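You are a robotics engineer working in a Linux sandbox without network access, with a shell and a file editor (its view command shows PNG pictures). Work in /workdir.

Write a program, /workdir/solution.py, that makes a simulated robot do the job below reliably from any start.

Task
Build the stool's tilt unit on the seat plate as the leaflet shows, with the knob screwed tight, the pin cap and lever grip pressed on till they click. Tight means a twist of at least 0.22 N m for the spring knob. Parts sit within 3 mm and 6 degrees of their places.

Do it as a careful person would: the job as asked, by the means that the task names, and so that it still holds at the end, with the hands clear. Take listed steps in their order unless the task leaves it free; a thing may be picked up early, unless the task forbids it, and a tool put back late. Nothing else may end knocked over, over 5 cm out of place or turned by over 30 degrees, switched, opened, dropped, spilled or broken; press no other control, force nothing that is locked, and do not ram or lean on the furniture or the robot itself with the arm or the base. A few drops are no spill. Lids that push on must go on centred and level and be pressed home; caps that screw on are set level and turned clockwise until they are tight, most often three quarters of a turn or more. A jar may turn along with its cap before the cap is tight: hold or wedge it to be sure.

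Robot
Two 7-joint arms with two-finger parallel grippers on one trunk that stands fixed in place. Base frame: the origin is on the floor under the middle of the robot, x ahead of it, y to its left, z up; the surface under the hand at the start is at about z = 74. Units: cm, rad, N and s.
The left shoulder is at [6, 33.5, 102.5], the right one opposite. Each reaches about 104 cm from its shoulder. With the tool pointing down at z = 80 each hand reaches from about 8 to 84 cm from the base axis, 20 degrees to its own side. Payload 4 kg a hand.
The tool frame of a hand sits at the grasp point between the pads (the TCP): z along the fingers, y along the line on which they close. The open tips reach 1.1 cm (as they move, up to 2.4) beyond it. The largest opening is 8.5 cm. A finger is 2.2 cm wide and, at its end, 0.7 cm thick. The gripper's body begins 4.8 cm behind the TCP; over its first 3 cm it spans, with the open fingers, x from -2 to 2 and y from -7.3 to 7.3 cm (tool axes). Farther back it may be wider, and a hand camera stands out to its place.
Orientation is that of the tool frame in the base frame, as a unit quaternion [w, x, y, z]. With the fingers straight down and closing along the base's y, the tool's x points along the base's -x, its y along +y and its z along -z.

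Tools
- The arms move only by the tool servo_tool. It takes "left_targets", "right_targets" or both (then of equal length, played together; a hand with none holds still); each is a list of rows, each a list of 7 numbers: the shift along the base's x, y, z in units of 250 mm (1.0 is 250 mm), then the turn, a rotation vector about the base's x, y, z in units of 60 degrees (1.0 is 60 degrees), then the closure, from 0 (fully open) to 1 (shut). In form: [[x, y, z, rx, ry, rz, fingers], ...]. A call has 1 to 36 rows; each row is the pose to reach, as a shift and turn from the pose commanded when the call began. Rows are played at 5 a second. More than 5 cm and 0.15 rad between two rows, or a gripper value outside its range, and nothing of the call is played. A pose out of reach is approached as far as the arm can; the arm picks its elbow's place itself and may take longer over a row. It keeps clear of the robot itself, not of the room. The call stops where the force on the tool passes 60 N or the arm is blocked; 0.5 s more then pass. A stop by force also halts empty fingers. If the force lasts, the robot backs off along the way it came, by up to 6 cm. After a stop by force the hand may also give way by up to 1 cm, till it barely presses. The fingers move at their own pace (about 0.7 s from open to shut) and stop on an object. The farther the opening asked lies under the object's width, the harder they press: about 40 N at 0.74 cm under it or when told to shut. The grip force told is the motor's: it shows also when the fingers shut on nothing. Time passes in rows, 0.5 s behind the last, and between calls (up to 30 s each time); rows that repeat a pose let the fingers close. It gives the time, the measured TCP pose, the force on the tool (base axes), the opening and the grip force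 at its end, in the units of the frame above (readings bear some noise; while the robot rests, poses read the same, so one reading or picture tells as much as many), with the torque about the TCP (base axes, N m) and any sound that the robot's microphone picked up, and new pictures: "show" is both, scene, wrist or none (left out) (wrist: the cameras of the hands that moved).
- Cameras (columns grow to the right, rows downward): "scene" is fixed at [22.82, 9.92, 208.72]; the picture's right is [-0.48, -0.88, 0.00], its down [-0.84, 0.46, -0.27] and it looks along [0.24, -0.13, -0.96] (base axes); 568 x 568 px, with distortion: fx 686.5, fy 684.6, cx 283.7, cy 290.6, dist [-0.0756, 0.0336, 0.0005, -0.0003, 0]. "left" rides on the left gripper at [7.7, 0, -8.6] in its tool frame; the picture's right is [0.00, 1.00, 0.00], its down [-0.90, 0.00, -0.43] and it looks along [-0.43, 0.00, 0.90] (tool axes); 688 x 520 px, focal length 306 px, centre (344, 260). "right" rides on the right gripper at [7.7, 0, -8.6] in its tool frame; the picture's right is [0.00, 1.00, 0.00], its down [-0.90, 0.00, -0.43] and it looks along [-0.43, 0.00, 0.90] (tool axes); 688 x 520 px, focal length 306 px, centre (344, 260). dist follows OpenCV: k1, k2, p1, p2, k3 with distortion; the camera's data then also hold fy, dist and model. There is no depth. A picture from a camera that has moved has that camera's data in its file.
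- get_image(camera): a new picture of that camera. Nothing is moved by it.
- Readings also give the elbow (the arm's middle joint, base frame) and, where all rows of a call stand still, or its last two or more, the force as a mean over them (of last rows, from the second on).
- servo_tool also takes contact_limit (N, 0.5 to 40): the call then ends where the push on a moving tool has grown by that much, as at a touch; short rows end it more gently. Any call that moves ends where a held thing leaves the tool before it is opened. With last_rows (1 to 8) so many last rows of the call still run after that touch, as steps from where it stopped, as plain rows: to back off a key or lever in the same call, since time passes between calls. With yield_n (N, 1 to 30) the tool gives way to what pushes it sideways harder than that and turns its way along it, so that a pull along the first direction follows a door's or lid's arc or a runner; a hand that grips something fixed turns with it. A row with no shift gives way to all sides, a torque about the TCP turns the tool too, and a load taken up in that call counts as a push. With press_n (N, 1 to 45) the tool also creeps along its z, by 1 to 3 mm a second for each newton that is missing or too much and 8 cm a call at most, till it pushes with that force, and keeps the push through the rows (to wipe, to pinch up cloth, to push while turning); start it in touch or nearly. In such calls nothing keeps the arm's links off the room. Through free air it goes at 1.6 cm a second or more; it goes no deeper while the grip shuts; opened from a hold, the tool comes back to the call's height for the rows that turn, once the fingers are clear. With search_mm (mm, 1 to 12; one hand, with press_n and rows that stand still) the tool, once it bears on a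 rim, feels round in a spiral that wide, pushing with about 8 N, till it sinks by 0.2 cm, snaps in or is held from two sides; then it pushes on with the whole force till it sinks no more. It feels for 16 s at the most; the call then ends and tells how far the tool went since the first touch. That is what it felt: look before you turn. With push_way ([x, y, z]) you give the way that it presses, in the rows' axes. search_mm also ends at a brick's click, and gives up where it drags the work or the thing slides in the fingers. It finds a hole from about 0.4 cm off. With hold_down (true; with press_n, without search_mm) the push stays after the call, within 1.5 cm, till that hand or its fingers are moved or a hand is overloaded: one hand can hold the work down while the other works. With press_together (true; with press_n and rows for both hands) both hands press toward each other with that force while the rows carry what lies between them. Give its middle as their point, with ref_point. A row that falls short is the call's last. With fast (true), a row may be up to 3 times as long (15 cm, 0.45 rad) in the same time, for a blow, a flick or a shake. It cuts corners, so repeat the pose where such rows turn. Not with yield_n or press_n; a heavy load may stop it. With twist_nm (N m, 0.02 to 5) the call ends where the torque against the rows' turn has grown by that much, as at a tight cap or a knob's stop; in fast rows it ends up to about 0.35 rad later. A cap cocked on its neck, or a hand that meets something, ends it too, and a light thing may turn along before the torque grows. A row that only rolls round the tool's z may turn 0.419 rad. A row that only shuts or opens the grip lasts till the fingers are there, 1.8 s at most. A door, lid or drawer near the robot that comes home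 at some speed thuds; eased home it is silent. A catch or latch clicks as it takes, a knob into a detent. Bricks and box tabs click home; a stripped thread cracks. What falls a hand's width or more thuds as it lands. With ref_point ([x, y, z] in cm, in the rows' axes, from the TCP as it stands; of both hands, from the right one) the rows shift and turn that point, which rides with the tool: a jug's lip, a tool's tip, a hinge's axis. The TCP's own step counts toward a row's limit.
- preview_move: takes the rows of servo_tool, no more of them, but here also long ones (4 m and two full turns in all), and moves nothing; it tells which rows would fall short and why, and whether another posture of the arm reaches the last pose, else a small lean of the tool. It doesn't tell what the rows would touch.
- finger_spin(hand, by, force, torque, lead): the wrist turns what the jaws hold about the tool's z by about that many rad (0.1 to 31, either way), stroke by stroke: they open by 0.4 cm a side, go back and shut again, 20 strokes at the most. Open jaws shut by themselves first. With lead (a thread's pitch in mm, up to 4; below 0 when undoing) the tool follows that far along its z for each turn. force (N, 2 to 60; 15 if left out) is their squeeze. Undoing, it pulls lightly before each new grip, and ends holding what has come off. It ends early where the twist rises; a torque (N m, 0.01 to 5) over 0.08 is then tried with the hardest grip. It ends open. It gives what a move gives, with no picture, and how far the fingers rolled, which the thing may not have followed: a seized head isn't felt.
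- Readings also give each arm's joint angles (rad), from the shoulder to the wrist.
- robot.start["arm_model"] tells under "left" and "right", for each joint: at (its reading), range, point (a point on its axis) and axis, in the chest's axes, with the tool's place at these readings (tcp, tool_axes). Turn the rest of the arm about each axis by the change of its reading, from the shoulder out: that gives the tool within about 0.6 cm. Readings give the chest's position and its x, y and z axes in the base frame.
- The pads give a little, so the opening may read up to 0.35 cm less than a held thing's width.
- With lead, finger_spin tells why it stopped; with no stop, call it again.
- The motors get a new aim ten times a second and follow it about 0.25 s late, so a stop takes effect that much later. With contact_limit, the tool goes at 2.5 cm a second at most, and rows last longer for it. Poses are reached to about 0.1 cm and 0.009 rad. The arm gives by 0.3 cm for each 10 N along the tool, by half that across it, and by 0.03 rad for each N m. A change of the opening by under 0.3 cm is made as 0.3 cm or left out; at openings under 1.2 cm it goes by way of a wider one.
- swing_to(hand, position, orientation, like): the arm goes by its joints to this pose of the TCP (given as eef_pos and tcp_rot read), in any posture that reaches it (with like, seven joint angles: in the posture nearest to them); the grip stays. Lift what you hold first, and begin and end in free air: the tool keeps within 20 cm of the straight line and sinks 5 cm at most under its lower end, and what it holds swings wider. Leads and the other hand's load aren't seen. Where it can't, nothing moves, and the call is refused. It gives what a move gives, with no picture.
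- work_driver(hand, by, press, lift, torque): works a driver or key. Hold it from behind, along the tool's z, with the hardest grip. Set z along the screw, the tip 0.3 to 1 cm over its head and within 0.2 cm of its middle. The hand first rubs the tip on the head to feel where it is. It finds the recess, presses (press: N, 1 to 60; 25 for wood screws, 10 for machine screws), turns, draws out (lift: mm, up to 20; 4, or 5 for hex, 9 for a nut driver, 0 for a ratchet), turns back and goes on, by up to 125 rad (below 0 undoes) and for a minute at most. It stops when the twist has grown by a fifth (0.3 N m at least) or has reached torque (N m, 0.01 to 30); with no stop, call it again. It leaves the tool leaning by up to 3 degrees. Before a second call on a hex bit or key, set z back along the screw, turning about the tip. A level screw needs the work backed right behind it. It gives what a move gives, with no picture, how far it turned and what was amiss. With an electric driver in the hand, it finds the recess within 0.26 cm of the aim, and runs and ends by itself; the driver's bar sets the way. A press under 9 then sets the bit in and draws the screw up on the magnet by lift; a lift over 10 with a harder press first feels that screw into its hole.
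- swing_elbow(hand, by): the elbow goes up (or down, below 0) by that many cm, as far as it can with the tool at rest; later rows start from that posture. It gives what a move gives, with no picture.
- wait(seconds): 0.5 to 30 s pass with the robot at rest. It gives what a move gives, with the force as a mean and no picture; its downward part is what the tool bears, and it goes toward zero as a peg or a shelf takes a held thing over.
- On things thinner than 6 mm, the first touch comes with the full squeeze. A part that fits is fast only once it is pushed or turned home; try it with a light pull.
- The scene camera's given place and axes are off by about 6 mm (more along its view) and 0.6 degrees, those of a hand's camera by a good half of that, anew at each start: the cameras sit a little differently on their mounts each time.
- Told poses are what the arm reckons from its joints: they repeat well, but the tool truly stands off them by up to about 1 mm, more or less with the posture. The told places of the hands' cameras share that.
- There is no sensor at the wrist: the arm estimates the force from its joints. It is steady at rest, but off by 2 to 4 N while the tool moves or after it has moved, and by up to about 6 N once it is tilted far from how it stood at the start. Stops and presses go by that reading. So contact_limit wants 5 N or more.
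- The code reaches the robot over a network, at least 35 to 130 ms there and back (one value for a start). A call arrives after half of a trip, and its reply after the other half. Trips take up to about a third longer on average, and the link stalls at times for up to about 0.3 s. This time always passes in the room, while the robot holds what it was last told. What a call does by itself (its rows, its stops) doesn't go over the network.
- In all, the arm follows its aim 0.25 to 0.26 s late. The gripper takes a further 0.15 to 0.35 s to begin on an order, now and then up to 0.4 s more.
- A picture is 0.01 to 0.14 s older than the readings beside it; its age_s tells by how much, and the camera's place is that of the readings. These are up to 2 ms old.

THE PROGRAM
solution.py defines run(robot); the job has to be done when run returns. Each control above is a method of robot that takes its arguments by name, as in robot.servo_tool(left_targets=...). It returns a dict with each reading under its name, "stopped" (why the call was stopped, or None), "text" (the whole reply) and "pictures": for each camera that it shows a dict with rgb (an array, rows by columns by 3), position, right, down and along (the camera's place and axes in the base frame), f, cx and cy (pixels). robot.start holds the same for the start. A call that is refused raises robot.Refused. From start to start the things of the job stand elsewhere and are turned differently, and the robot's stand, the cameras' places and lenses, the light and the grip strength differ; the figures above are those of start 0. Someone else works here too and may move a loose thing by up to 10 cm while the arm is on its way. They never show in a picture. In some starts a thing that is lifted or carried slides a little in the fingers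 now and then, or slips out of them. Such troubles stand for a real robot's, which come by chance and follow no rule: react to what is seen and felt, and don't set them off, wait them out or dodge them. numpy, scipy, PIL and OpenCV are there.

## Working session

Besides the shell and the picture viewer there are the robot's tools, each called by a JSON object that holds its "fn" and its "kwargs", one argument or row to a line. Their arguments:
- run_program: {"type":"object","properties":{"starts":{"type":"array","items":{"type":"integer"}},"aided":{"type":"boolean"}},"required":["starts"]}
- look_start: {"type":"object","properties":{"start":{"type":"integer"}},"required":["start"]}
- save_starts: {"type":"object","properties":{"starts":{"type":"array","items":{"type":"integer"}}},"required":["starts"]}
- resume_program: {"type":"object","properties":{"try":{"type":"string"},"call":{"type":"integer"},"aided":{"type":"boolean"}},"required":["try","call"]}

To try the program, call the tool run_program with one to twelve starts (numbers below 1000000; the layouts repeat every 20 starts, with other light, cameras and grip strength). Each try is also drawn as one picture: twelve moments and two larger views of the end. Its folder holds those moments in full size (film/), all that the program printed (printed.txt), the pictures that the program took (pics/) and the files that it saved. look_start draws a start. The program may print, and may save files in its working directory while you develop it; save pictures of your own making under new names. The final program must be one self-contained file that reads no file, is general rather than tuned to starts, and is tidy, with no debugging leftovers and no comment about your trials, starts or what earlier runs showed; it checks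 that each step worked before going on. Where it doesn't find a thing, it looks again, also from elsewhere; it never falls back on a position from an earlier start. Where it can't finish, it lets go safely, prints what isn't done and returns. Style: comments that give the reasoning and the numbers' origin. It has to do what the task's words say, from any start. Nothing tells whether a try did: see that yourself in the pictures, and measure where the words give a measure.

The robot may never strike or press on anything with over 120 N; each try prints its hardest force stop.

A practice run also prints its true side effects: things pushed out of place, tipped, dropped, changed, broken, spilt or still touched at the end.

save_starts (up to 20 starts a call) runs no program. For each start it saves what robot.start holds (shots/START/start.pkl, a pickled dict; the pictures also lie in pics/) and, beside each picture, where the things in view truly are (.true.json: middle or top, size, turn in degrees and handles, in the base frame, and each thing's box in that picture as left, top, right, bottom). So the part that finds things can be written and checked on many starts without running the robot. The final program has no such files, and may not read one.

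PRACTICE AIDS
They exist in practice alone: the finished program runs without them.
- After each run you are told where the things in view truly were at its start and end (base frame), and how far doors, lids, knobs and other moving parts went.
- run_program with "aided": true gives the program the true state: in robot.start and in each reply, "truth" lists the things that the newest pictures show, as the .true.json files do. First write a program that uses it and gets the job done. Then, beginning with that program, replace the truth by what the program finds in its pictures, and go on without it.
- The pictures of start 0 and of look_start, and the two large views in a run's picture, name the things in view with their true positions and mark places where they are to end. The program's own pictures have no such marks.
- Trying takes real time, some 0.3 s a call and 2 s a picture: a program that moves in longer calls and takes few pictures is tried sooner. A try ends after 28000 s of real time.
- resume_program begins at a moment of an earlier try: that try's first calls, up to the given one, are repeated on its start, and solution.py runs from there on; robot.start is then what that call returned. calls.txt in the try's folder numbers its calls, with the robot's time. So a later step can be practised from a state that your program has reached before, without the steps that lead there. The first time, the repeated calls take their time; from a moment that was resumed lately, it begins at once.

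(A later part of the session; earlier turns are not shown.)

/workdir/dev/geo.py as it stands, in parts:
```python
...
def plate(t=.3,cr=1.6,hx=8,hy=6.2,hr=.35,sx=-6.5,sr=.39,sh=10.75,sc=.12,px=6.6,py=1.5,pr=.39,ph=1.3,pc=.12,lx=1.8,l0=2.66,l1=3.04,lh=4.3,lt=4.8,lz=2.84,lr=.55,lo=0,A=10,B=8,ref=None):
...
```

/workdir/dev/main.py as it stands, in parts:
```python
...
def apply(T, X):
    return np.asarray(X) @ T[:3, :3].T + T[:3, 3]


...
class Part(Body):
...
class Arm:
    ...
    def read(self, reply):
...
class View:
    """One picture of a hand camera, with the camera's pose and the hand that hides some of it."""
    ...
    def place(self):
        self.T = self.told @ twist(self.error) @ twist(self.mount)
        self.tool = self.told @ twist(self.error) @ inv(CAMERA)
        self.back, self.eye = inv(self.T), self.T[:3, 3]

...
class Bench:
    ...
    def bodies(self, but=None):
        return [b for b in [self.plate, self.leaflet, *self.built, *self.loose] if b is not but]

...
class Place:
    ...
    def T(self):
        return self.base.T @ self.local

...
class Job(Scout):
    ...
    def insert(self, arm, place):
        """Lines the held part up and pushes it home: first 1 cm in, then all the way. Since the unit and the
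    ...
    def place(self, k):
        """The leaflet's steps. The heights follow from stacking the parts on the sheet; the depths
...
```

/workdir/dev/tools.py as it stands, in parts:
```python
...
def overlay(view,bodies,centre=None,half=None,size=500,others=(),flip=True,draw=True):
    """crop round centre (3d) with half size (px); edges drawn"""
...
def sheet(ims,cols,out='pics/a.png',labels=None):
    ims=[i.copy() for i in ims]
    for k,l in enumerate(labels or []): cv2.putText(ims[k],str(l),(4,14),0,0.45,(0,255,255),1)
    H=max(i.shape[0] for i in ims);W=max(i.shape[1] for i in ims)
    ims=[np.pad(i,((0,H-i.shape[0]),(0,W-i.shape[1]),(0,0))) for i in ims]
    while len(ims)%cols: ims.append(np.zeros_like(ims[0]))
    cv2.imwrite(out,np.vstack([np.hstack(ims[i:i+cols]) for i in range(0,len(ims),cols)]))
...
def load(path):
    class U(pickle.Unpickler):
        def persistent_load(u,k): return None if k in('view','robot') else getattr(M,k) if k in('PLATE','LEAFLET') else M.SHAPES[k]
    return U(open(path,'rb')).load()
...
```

View /workdir/pics/b.png

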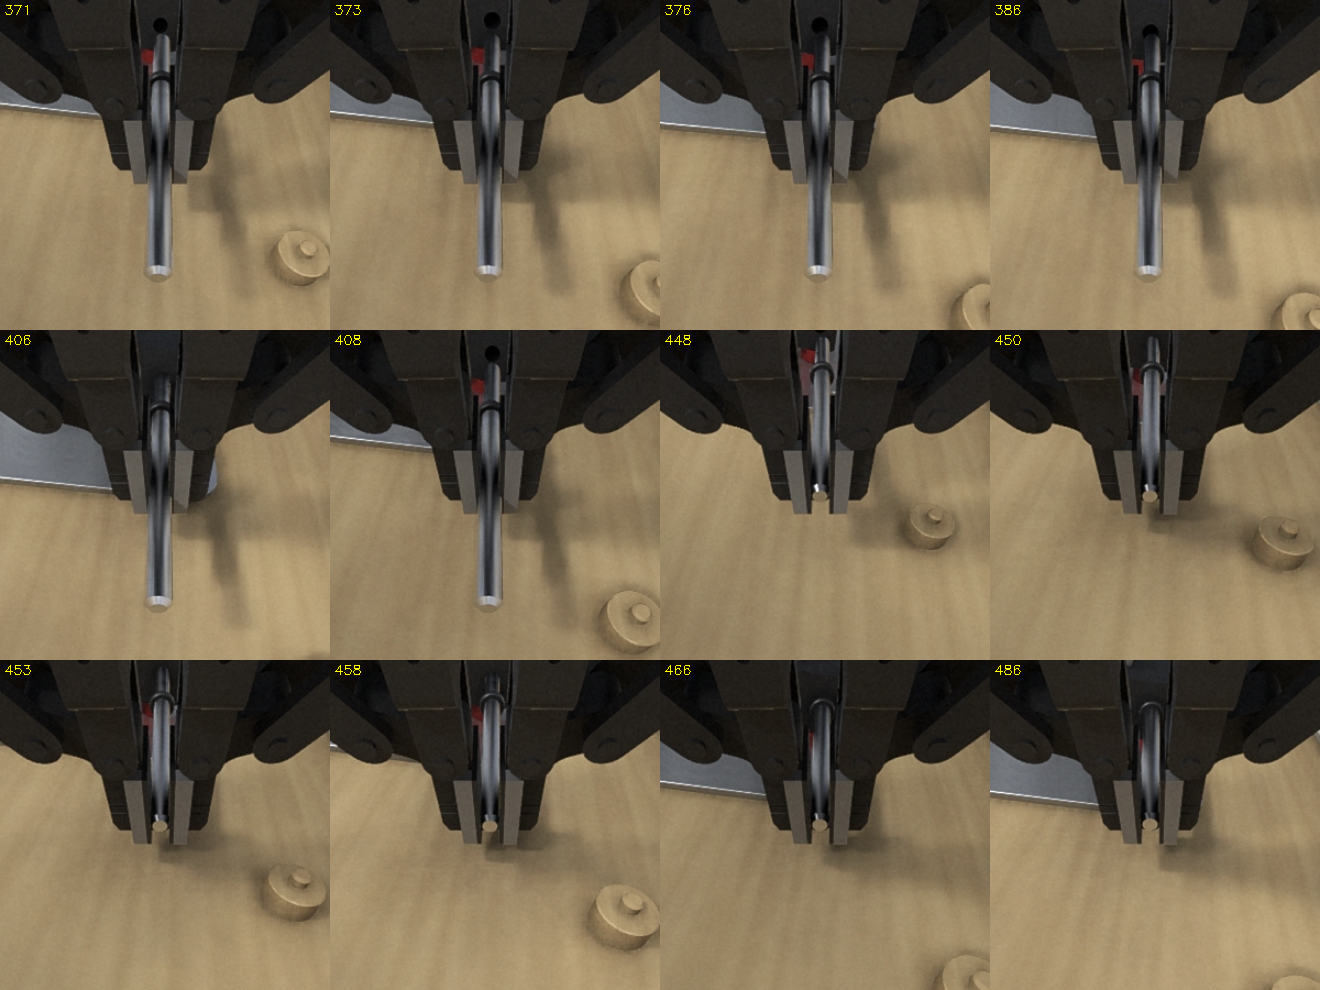

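View /workdir/pics/a.png

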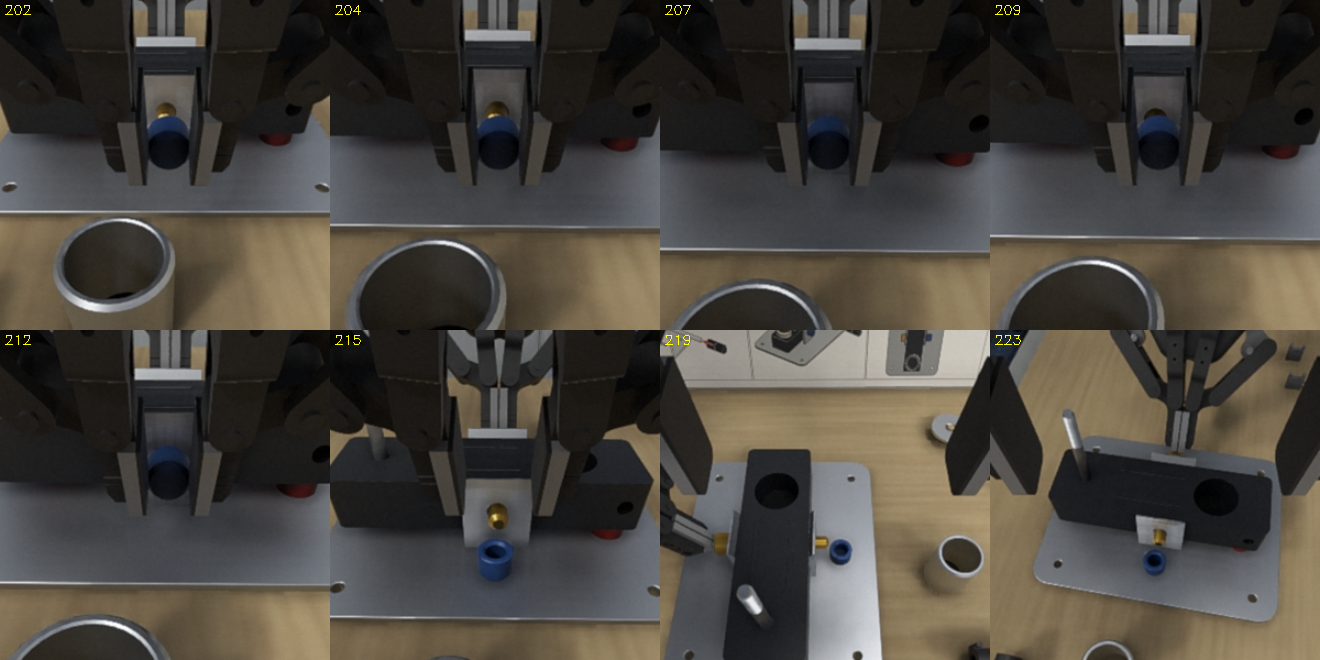

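```bash
cd /workdir && for d in runs/028_start*; do echo "## $d"; awk '/== STEP 11/{on=1} /== STEP 12/{on=0} on&&/plan rod/{p=$0; sub(/.*plan rod /,"",p); printf "   plan %s\n", substr(p,1,60)} on&&/\] held /{h=$0; sub(/.*held /,"",h)} on&&/sight rod/{t=$0; sub(/.*short/,"",t); print "  ", h, "| short" t}' $d/notes.txt | tr -s ' ' | cut -c1-100; done
```

```text
## runs/028_start41
 plan right 0.83 [-1.88 0. 1.67] [-0.98 0. 0.17] True 
 -0.05 0.63 0.66 [-0.07 -0.01 -0.04] 0.71 | short 6.92 <o372>
 0.0 0.59 0.6 [-0.01 -0.01 -0.02] 0.49 | short 4.73 <o374>
 -0.01 0.58 0.59 [ 0. -0.01 0.06] -0.36 | short 4.13 <o377>
 0.0 0.61 0.61 [0. 0. 0.] 0.06 | short 4.82 <o379>
 -0.0 0.59 0.59 [-0.01 0. -0.03] 0.3 | short 4.36 <o382>
 0.0 0.6 0.6 [ 0. -0. 0.] 0.03 | short 4.99 <o384>
 -0.0 0.59 0.64 [-0.06 0.01 -0.55] 3.34 | short 2.99 <o387>
 0.01 0.45 0.45 [ 0.01 -0. 0. ] 0.02 | short 0.13 <o390>
## runs/028_start50
 plan right 0.75 [-1.88 0. 1.67] [-0.98 0. 0.17] True 
 -0.04 0.63 0.63 [-0.04 -0.01 -0.01] 0.22 | short 6.75 <o370>
 -0.0 0.6 0.61 [-0.01 -0.02 0.04] 0.14 | short 4.75 <o372>
 -0.0 0.51 0.51 [-0. 0.01 0. ] 0.05 | short 3.03 <o375>
 0.01 0.47 0.47 [ 0.01 -0. -0. ] 0.0 | short -0.03 <o378>
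## runs/028_start52
 plan right 0.82 [-1.88 0. 1.67] [-0.98 0. 0.17] True 
 -0.06 0.58 0.61 [-0.07 0. -0.13] 0.3 | short 6.77 <o356>
 -0.01 0.52 0.57 [-0.01 -0. -0.18] 0.55 | short 4.73 <o358>
 -0.0 0.52 0.57 [0.02 0.01 0.04] -0.97 | short 4.03 <o361>
 0.0 0.52 0.56 [-0. -0.01 -0.16] 0.49 | short 4.8 <o363>
 -0.0 0.51 0.56 [-0. 0.01 -0.15] 0.46 | short 4.3 <o366>
 -0.0 0.52 0.57 [-0.01 -0.01 -0.15] 0.46 | short 4.92 <o368>
 0.01 0.58 0.61 [-0.05 0.02 0.11] 1.18 | short 2.81 <o371>
 0.01 0.48 0.48 [ 0.01 -0.02 -0. ] -0.04 | short 0.01 <o374>
## runs/028_start57
 plan right 0.86 [-1.88 0. 1.67] [-0.98 0. 0.17] True 
 0.03 0.66 0.68 [ 0.02 -0.02 -0.25] 1.4 | short 6.91 <o432>
 -0.0 0.66 0.67 [ 0. -0.01 0.03] -0.05 | short 4.83 <o434>
 -0.0 0.63 0.66 [-0.04 0.01 -0.46] 2.95 | short 2.91 <o437>
 0.0 0.54 0.54 [ 0. -0. 0.] 0.04 | short -0.02 <o440>
## runs/028_start59
 plan right 0.74 [-1.88 0. 1.67] [-0.98 0. 0.17] True 
 -0.0 0.66 0.68 [ 0. -0.03 0.06] -0.46 | short 6.96 <o375>
 0.01 0.63 0.63 [ 0.01 -0.01 -0. ] -0.01 | short 4.84 <o377>
 -0.0 0.65 0.65 [-0. -0.01 -0. ] -0.04 | short 2.97 <o380>
 0.01 0.49 0.49 [ 0.01 -0.01 -0. ] -0.03 | short -0.1 <o383>
## runs/028_start63
 plan right 0.75 [-1.88 0. 1.67] [-0.98 0. 0.17] True 
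 0.05 0.66 0.69 [ 0.03 -0.03 0.27] -0.09 | short 6.88 <o439>
 0.0 0.66 0.66 [ 0. -0.01 0. ] 0.09 | short 4.82 <o441>
 -0.0 0.56 0.62 [-0.04 -0.02 0.14] 0.54 | short 2.91 <o444>
 0.01 0.43 0.43 [ 0.01 -0.01 -0. ] -0.0 | short -0.09 <o447>
## runs/028_start64
 plan right 0.74 [-1.88 0. 1.67] [-0.98 0. 0.17] True 
 -0.03 0.64 0.66 [-0.02 -0.01 0.08] -0.39 | short 6.91 <o404>
 0.0 0.6 0.6 [ 0. -0.01 0. ] 0.06 | short 4.85 <o406>
 -0.0 0.56 0.56 [-0.03 0.01 -0.07] 1.13 | short 2.85 <o409>
 0.01 0.43 0.43 [ 0.01 -0.01 -0. ] -0.0 | short -0.08 <o412>
## runs/028_start67
 plan right 0.81 [-1.88 0. 1.67] [-0.98 0. 0.17] True 
 0.07 0.64 0.66 [ 0.07 -0. -0.08] 0.3 | short 6.83 <o375>
 0.0 0.56 0.58 [ 0. -0. -0.15] 0.5 | short 4.65 <o377>
 -0.0 0.55 0.55 [-0. -0. -0.] -0.03 | short 2.89 <o380>
 0.0 0.4 0.42 [ 0.02 -0.01 -0.08] -0.02 | short -0.02 <o383>
## runs/028_start71
 plan right 0.82 [-1.88 0. 1.67] [-0.98 0. 0.17] True 
 -0.07 0.61 0.67 [-0.09 -0.02 0.29] -0.43 | short 6.9 <o363>
 0.0 0.61 0.61 [-0. -0.01 -0. ] 0.05 | short 4.81 <o365>
 0.0 0.52 0.52 [ 0. -0. -0.] -0.01 | short 2.88 <o368>
 0.02 0.36 0.36 [ 0.06 -0.01 -0.08] 0.03 | short -0.1 <o371>
## runs/028_start73
 plan right 0.83 [-1.88 0. 1.67] [-0.98 0. 0.17] True 
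 0.03 0.58 0.64 [-0. -0.03 0.1 ] 0.58 | short 6.82 <o392>
 0.01 0.56 0.62 [-0.03 -0.01 0.14] 0.39 | short 4.76 <o394>
 0.0 0.54 0.6 [-0.06 -0. 0.21] 0.98 | short 4.62 <o397>
 0.0 0.55 0.62 [-0.04 -0. 0.05] 1.06 | short 5.26 <o399>
 0.0 0.53 0.6 [-0.07 -0.01 0.32] 0.61 | short 4.48 <o402>
 -0.0 0.57 0.61 [-0.05 -0. 0.15] 0.62 | short 5.05 <o404>
 -0.01 0.5 0.5 [-0.01 -0.01 -0. ] -0.04 | short 3.02 <o407>
 0.02 0.43 0.5 [-0.21 -0. 0.32] 0.08 | short 0.2 <o410>
## runs/028_start76
 plan right 0.75 [-1.88 0. 1.67] [-0.98 0. 0.17] True 
 -0.07 0.61 0.65 [-0.06 -0.02 0.29] -1.72 | short 6.81 <o441>
 0.0 0.65 0.69 [ 0.02 -0.01 0.24] -1.35 | short 4.72 <o443>
 -0.0 0.58 0.61 [ 0.03 -0.01 0.36] -2.22 | short 2.95 <o446>
 0.02 0.47 0.47 [ 0.02 -0. 0. ] 0.0 | short -0.04 <o449>
## runs/028_start78
 plan right 0.82 [-1.88 0. 1.67] [-0.98 0. 0.17] True 
 0.04 0.56 0.56 [ 0.05 0.01 -0.2 ] 0.29 | short 6.58 <o366>
 -0.0 0.54 0.54 [-0. -0.01 -0. ] -0.03 | short 4.73 <o368>
 -0.0 0.51 0.51 [-0. 0.01 -0. ] -0.03 | short 3.78 <o371>
 0.0 0.58 0.58 [ 0. -0. -0.] -0.02 | short 4.89 <o373>
 0.0 0.52 0.52 [0. 0. 0.] -0.01 | short 3.98 <o376>
 -0.0 0.54 0.54 [-0. -0.01 -0.04] 0.19 | short 4.73 <o378>
 0.0 0.53 0.53 [ 0. -0. -0.] -0.02 | short 3.99 <o381>
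 0.0 0.57 0.57 [ 0. 0. -0.] -0.0 | short 4.89 <o383>
 0.0 0.49 0.49 [0. 0.01 0. ] 0.01 | short 2.98 <o386>
 0.02 0.37 0.37 [ 0.02 -0.01 0. ] 0.04 | short -0.12 <o389>
```

```bash
cd /workdir && cat > t39.py <<'E'
import sys; sys.path.insert(0,'dev')
from tools import *
from main import *
import glob,re
for d in sorted(glob.glob('runs/028_start*')):
    job=load(glob.glob(d+'/state*_step0.pkl')[0]); t=open(d+'/notes.txt').read()
    P={p.kind:p for p in job.bench.loose}
    print(d[-2:],' '.join(f"{k} slope {np.degrees(P[k].T[2,2]):5.2f} z {P[k].T[2,3]-job.plate.T[2,3]:.2f} |" for k in('rod','pin','grip','cap')),'housing',np.degrees(P['housing'].T[2,:2]).round(2),'sights rod',t.count('sight rod'),'pin',t.count('sight pin'), 'plate z %.2f'%job.plate.T[2,3])
E
python t39.py
```

```text
41 rod slope  1.11 z 1.98 | pin slope  0.33 z 2.02 | grip slope -0.02 z 1.96 | cap slope -0.01 z 1.98 | housing [ 0.02 -0.3 ] sights rod 8 pin 4 plate z 74.85
50 rod slope  0.57 z 1.96 | pin slope -0.22 z 2.04 | grip slope -0.01 z 1.93 | cap slope -0.00 z 1.99 | housing [-0.2  0. ] sights rod 4 pin 6 plate z 74.89
52 rod slope  0.70 z 1.95 | pin slope  0.24 z 1.93 | grip slope -0.03 z 1.93 | cap slope -0.00 z 2.01 | housing [ 0.04 -0.09] sights rod 8 pin 4 plate z 74.90
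57 rod slope  0.86 z 1.95 | pin slope -0.20 z 2.02 | grip slope  0.02 z 1.95 | cap slope -0.01 z 1.92 | housing [-0.27  0.27] sights rod 4 pin 4 plate z 74.90
59 rod slope  0.70 z 1.94 | pin slope  0.86 z 1.96 | grip slope -0.00 z 1.93 | cap slope -0.01 z 1.94 | housing [0.03 0.18] sights rod 4 pin 4 plate z 74.84
63 rod slope  1.01 z 1.98 | pin slope  0.34 z 2.00 | grip slope -0.01 z 1.92 | cap slope  0.01 z 1.95 | housing [-0.17  0.45] sights rod 4 pin 4 plate z 74.82
64 rod slope  0.57 z 1.95 | pin slope  0.45 z 2.02 | grip slope -0.02 z 1.92 | cap slope  0.01 z 1.97 | housing [-0.1   0.39] sights rod 4 pin 4 plate z 74.87
67 rod slope  0.55 z 1.97 | pin slope -0.32 z 1.96 | grip slope  0.02 z 1.96 | cap slope  0.01 z 2.01 | housing [-0.16  0.49] sights rod 4 pin 4 plate z 74.89
71 rod slope  0.60 z 1.93 | pin slope  0.08 z 1.97 | grip slope -0.02 z 1.93 | cap slope -0.00 z 2.01 | housing [-0.02  0.32] sights rod 4 pin 4 plate z 74.90
73 rod slope  1.70 z 1.94 | pin slope -0.12 z 1.98 | grip slope -0.02 z 1.93 | cap slope -0.00 z 2.00 | housing [ 0.09 -0.15] sights rod 8 pin 4 plate z 74.95
76 rod slope  0.59 z 2.01 | pin slope  0.58 z 1.96 | grip slope -0.02 z 1.93 | cap slope  0.00 z 1.97 | housing [0.03 0.07] sights rod 4 pin 4 plate z 74.92
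78 rod slope  0.64 z 1.94 | pin slope  0.15 z 1.96 | grip slope -0.02 z 1.91 | cap slope -0.01 z 2.00 | housing [0.11 0.37] sights rod 10 pin 4 plate z 74.91
```

```bash
cd /workdir && sed -n '/^def loadview/,$p' dev/tools.py; cat > t40.py <<'E'
import sys; sys.path.insert(0,'dev')
from tools import *
from main import *
import glob,re
ims=[];labels=[]
for s,n in ((41,374),(41,377),(52,358),(52,361),(73,394),(73,397),(78,368),(78,371),(50,372),(59,377),(63,441),(76,443)):
    d=f'runs/028_start{s}'; raw,mount,error,bodies=pickle.load(open(f'{d}/v{n:03d}.pkl','rb'))
    v=View(*raw,mount.copy()); v.error=error; v.place()
    rod=Part('rod',bodies[0][1]); housing=[Part(k,T) for k,T in bodies if k=='housing'][0]
    v.rgb=(255*(v.rgb/255)**0.5).astype('u1')
    im=overlay(v,[rod,housing],centre=apply(rod.T,[0,0,5.5]),half=36,size=320)
    ims.append(im); labels.append(f'{s}:{n}')
sheet(ims,4,labels=labels)
E
python t40.py
```

```text
def loadview(path):
    raw,mount,error,bodies=pickle.load(open(path,'rb'))
    v=M.View(*raw,mount.copy()); v.error=error; v.place()
    return v,[M.Body(M.PLATE,T) if k=='plate' else M.Part(k,T) for k,T in bodies]
def loadviews(path):
    out=[]
    for raw,mount,error in pickle.load(open(path,'rb')):
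        v=M.View(*raw,mount.copy()); v.error=error; v.place(); out.append(v)
    return out
```

View /workdir/pics/a.png

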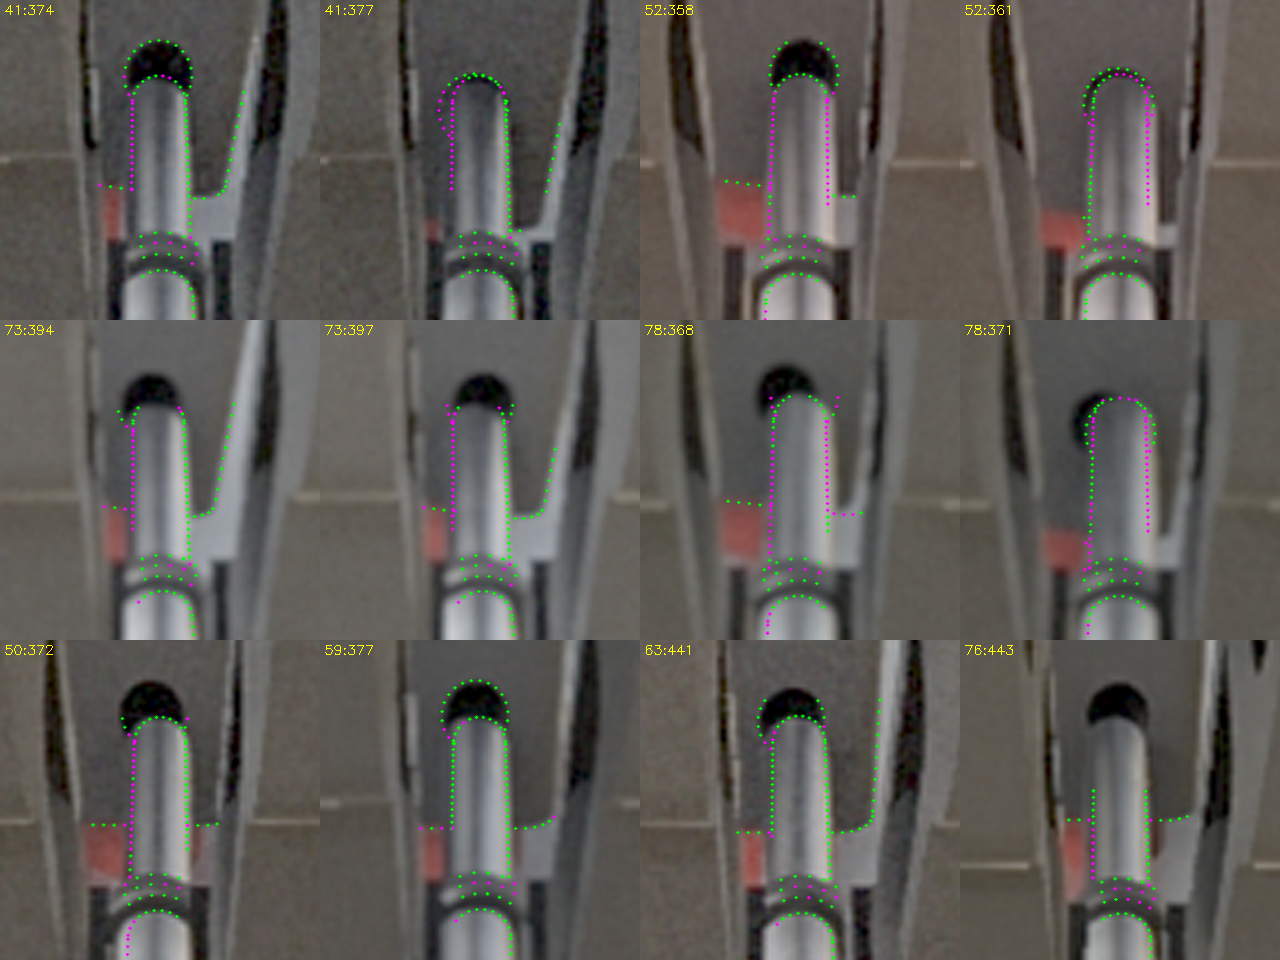

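```bash
cd /workdir && ls && wc -l solution.py src/* && cmp solution.py dev/solution_v1.py && echo same && cat dev/ed.py && cat src/b_arm.py
```

```text
dev
pics
runs
shots
solution.py
src
start0
t1.py
t10.py
t11.py
t12.py
t13.py
t14.py
t15.py
t16.py
t17.py
t18.py
t19.py
t2.py
t20.py
t21.py
t22.py
t23.py
t24.py
t25.py
t26.py
t27.py
t28.py
t29.py
t3.py
t30.py
t31.py
t32.py
t33.py
t34.py
t35.py
t36.py
t37.py
t38.py
t39.py
t4.py
t40.py
t5.py
t6.py
t7.py
t8.py
t8all.sh
t9.py
tab.py
tab2.py
  1739 solution.py
   277 src/a_shapes.py
   194 src/b_arm.py
   159 src/c_view.py
   269 src/d_find.py
   304 src/e_plan.py
   568 src/g_job.py
  3510 total
same
A,B,C,D,E,G=['/workdir/src/'+x for x in('a_shapes.py','b_arm.py','c_view.py','d_find.py','e_plan.py','g_job.py')]
def sub(f,a,b):
    s=open(f).read(); assert s.count(a)==1,(f,a,s.count(a)); open(f,'w').write(s.replace(a,b))
def block(f,start,end,new):
    s=open(f).read(); assert s.count(start)==1,(start,s.count(start)); i=s.index(start); j=s.index(end,i+1) if end else len(s); open(f,'w').write(s[:i]+new+s[j:])


# ---------------------------------------------------------------- arms and hands
# Link lengths follow from robot.start["arm_model"]; the small offsets between the axes are left out,
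# since the model serves only to choose poses and postures.

SHOULDER, UPPER_ARM, FOREARM, WRIST = np.array([6, 33.5, 102.5]), 42.1, 31.45, 30.95
POINTING_DOWN = np.diag([-1.0, 1, -1])
OPEN = 8.5
CAMERA = pose([7.68, 0, -8.56], turn([0, -rad(25.5), 0]) @ turn([0, 0, np.pi / 2]))  # in the tool frame


def aimed(yaw, lean_x=0, lean_y=0):
    """A tool that points down, is turned by yaw and leans its tips toward +x and +y (degrees)."""
    return turn(rad([lean_y, -lean_x, 0])) @ turn([0, 0, rad(yaw)]) @ POINTING_DOWN


def mirrored(hand, T):
    M = np.diag([1, SIDE[hand], 1, 1])
    return M @ T @ M


def tool_at(hand, q):
    R, p = np.eye(3), SHOULDER
    for roll, bend, length in ((-q[0], q[1], UPPER_ARM), (q[2], q[3], FOREARM), (q[4], q[5], WRIST)):
        R = R @ turn(roll * UP) @ turn(bend * EY)
        p = p + length * R[:, 2]
    return mirrored(hand, pose(p, R @ turn((q[6] + np.pi) * UP)))


def posture(hand, T):
    """The best elbow-up joint angles for a tool pose, and their strain: under 1 is easy, over 6 too hard."""
    T = mirrored(hand, T)
    z = T[:3, 2]
    wrist = T[:3, 3] - WRIST * z - SHOULDER
    reach = norm(wrist)
    if not 30 < reach < UPPER_ARM + FOREARM - 0.1:
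        return None, np.inf
    w = wrist / reach
    out = unit(np.cross(UP, w))
    swivel = rad(np.arange(0, 61, 10))[:, None]
    c = (UPPER_ARM ** 2 + reach ** 2 - FOREARM ** 2) / (2 * UPPER_ARM * reach)
    upper = c * w + np.sqrt(1 - c * c) * (np.cos(swivel) * np.cross(w, out) + np.sin(swivel) * out)
    fore = (wrist - UPPER_ARM * upper) / FOREARM
    a2, a4, a6 = unit(np.cross(UP, upper)), unit(np.cross(upper, fore)), unit(np.cross(fore, z))
    about = lambda axis, a, b: np.arctan2((np.cross(a, b) * axis).sum(-1), (a * b).sum(-1))
    q = np.c_[-np.arctan2(upper[:, 1], upper[:, 0]), np.arccos(upper[:, 2]), about(upper, a2, a4),
              about(a4, upper, fore), about(fore, a4, a6), about(a6, fore, z), about(z, a6, -T[:3, 1])]
    # Joints 4, 6 and 7 end at 2.53, 2.04 and 3.05; a straight elbow or wrist is singular.
    excess = np.c_[(abs(q[:, 6]) - 2.6) / 0.17, (0.65 - q[:, 5]) / 0.15, (q[:, 5] - 1.7) / 0.12,
                   (0.7 - q[:, 3]) / 0.2, (q[:, 3] - 2.1) / 0.15, (abs(q[:, 4]) - 1.5) / 0.4]
    strain = (np.maximum(excess, 0) ** 2).sum(1) + (swivel[:, 0] - 0.4) ** 2
    return q[strain.argmin()], strain.min()


def within_reach(hand, T, reach=70.5):
    """The pose, leant about the TCP till the wrist is near enough to the shoulder for a bent elbow."""
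    for _ in range(40):
        wrist = T[:3, 3] - WRIST * T[:3, 2] - SHOULDER * [1, SIDE[hand], 1]
        if norm(wrist) > reach:
            T = pose(T[:3, 3], turn(rad(1.5) * unit(np.cross(T[:3, 2], wrist))) @ T[:3, :3])
    return T


def between(A, B, pace):
    """Poses from A (left out) straight to B, at most `pace` cm and 0.11 rad apart (a row may turn by 0.15)."""
    shift, spin = B[:3, 3] - A[:3, 3], rotvec(B[:3, :3] @ A[:3, :3].T)
    n = int(max(norm(shift) / pace, norm(spin) / 0.11)) + 1
    return [pose(A[:3, 3] + shift * k / n, turn(spin * k / n) @ A[:3, :3]) for k in range(1, n + 1)]


def fingertip(width):
    """How far the tips reach beyond the TCP: they swing on 5.7 cm links, from 1.1 to 2.4."""
    return 1.1 + np.sqrt(5.7 ** 2 - (width / 2 - 0.6) ** 2) - np.sqrt(5.7 ** 2 - (OPEN / 2 - 0.6) ** 2)


class Gripper:
    """The hand at one opening, as convex blocks in the tool frame, measured with the other hand's camera."""
    known = {}

    def __init__(self, width):
        t, y = fingertip(width), width / 2
        slab = lambda x0, x1, outline: np.array([(x, a, b) for x in (x0, x1) for a, b in outline])
        box = lambda x0, x1, y, z0, z1: slab(x0, x1, [(-y, z0), (-y, z1), (y, z0), (y, z1)])
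        finger = [slab(-1.1, 1.1, [(y, t), (y + 0.75, t), (y + 1.35, t - 0.75), (y + 1.35, t - 3.8), (y, t - 3.8)]),
                  slab(-1.9, 1.9, [(y + 0.3, t - 4), (y + 1.5, t - 4), (2.1, -8.5), (0.7, -8.5)]),
                  slab(-1.5, 1.5, [(y + 1, t - 4), (y + 3.3, t - 4.7), (7.1, -7.2), (6.8, -8.4), (3, -9)])]
        pairs = [block * [1, side, 1] for block in finger for side in (1, -1)]
        self.blocks = pairs + [slab(-1.5, 1.5, [(-4.2, -8.4), (-1.4, -4.8), (1.4, -4.8), (4.2, -8.4)]),  # palm
                               box(-5.7, -3, 1.8, -12.3, -8.4), box(3, 10, 1.8, -13, -8.3),  # plug, camera
                               box(-3.9, 3.9, 3.9, -35, -10), box(3, 8.3, 4.8, -16.5, -13)]  # wrist
        self.planes = [np.unique(ConvexHull(b).equations.round(6), axis=0) for b in self.blocks]
        self.margins = [0.2] * 2 + [0.55] * 9  # to keep from other things; 0.1 less straight ahead
        self.corners = np.vstack(self.blocks)
        self.lift = np.repeat(self.margins, [len(b) for b in self.blocks]) - 0.1

    @classmethod
    def at(cls, width):
        width = round(float(width), 1)
        if width not in cls.known:
            cls.known[width] = cls(width)
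        return cls.known[width]

    def hides(self, X, eye, margin):
        """Which points (tool frame) lie behind the fingers or the palm, grown by margin, as seen from eye."""
        hidden = np.zeros(len(X), bool)
        for planes in self.planes[:7]:
            a, b = (P @ planes[:, :3].T + planes[:, 3] - margin for P in (eye, X))
            t = a / np.where(abs(a - b) < 1e-9, 1e-9, a - b)
            hidden |= np.where(b < a, t, 0).max(1).clip(0) < np.where(b < a, 1, t).min(1).clip(None, 1)
        return hidden

    def touches(self, X, margin):
        X = X[((X > self.corners.min(0) - margin) & (X < self.corners.max(0) + margin)).all(1)]
        return any(((X @ planes[:, :3].T + planes[:, 3]).max(1) < margin).any() for planes in self.planes)

    def room(self, X):
        """How far the hand can go on along its z till one of the points (tool frame) is within its margin."""
        room, X = 9.0, X[(abs(X[:, 0] - 2.2) < 8.7) & (abs(X[:, 1]) < 8.5) & (X[:, 2] < 7)]
        for block, planes, margin in zip(self.blocks, self.planes, self.margins):
            P = X[((X[:, :2] > block[:, :2].min(0) - margin) & (X[:, :2] < block[:, :2].max(0) + margin)).all(1)]
            if len(P):
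                slope = np.where(abs(planes[:, 2]) < 1e-6, 1e-6, planes[:, 2])
                t = (P @ planes[:, :3].T + planes[:, 3] - margin + 0.1 * slope ** 2) / slope
                enter, leave = t[:, slope > 0].max(1), t[:, slope < 0].min(1)
                room = enter[enter < leave].min(initial=room)
        return room


class Arm:
    """One arm's moves. It remembers the pose last commanded, since the rows count from there."""

    def __init__(self, robot, hand):
        self.robot, self.hand, self.snapped = robot, hand, False
        self.asked = robot.start[hand + "_gripper_width"]
        self.read(robot.start)
        self.aim = self.T
        self.mount = np.zeros(6)  # how the camera truly sits, as a twist from where it is told to sit
        self.parked = False
        self.steadying = None  # while it holds the unit for the other hand: the way in which it bears on it
        self.held = self.in_hand = None  # the part in the fingers, and its pose in the tool frame
        self.taken_at = None  # the tool's pose where it took that part

    def read(self, reply):
        w, x, y, z = reply[self.hand + "_tcp_rot"]
        self.T = pose(reply[self.hand + "_eef_pos"], Rotation.from_quat([x, y, z, w]).as_matrix())
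        self.q = np.array(reply[self.hand + "_joint angles"])  # dev
        self.width = reply[self.hand + "_gripper_width"]
        self.force = np.array(reply[self.hand + "_wrist_force"])  # dev
        # The grip force shows on nothing too, but the thinnest part is 0.78 wide.
        self.gripping = self.width > 0.4 and (reply[self.hand + "_grasp_force"] > 1 or self.width > self.asked + 0.5)
        self.snapped |= bool(re.search("heard:.*(snap|click)", reply.get("text", "")))
        self.reply = reply
        return reply

    def rows(self, poses):
        closure = float(np.clip(1 - self.asked / OPEN, 0, 1))
        return [[*((T[:3, 3] - self.aim[:3, 3]) / 25).tolist(),
                 *(rotvec(T[:3, :3] @ self.aim[:3, :3].T) / rad(60)).tolist(), closure] for T in poses]

    def play(self, poses, **options):
        """Runs through the poses; returns why it was stopped, or None."""
        for first in range(0, len(poses), 18):  # 18 rows turn by less than half a turn
            part = poses[first:first + 18]
            self.read(self.robot.servo_tool(**{self.hand + "_targets": self.rows(part)}, **options))
            astray = norm(self.T[:3, 3] - part[-1][:3, 3]) > 0.6  # more than the arm gives under 20 N
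            self.aim = self.T if self.reply["stopped"] or astray or "press_n" in options else part[-1]
            if self.held and (not self.gripping or "left the tool" in (self.reply["stopped"] or "")):
                raise Trouble(f"the {self.held.kind} slipped out of the fingers")
            if self.reply["stopped"]:
                break
        return self.reply["stopped"]

    def line(self, T, pace=3.0, rest=0, **options):
        """Straight to T, at `pace` cm a row, then `rest` rows at a stand."""
        return self.play(between(self.aim, T, pace) + [T] * rest, **options)

    def nudge(self, by, pace=3.0, **options):
        return self.line(shifted(self.aim, by), pace, **options)

    def grip(self, width):
        self.asked = width
        for _ in range(3):  # a soft touch on rubber can end a call before the fingers are there
            if not self.play([self.aim] * 3):
                break

    def swing_to(self, T):
        q, _ = posture(self.hand, T)
        if q is None:
            raise Trouble(f"the {self.hand} arm does not reach that far")
        x, y, z, w = Rotation.from_matrix(T[:3, :3]).as_quat().tolist()
        self.read(self.robot.swing_to(hand=self.hand, position=T[:3, 3].tolist(), orientation=[w, x, y, z],
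                                      like=q.tolist()))
        self.aim = self.T if self.reply["stopped"] else T
```

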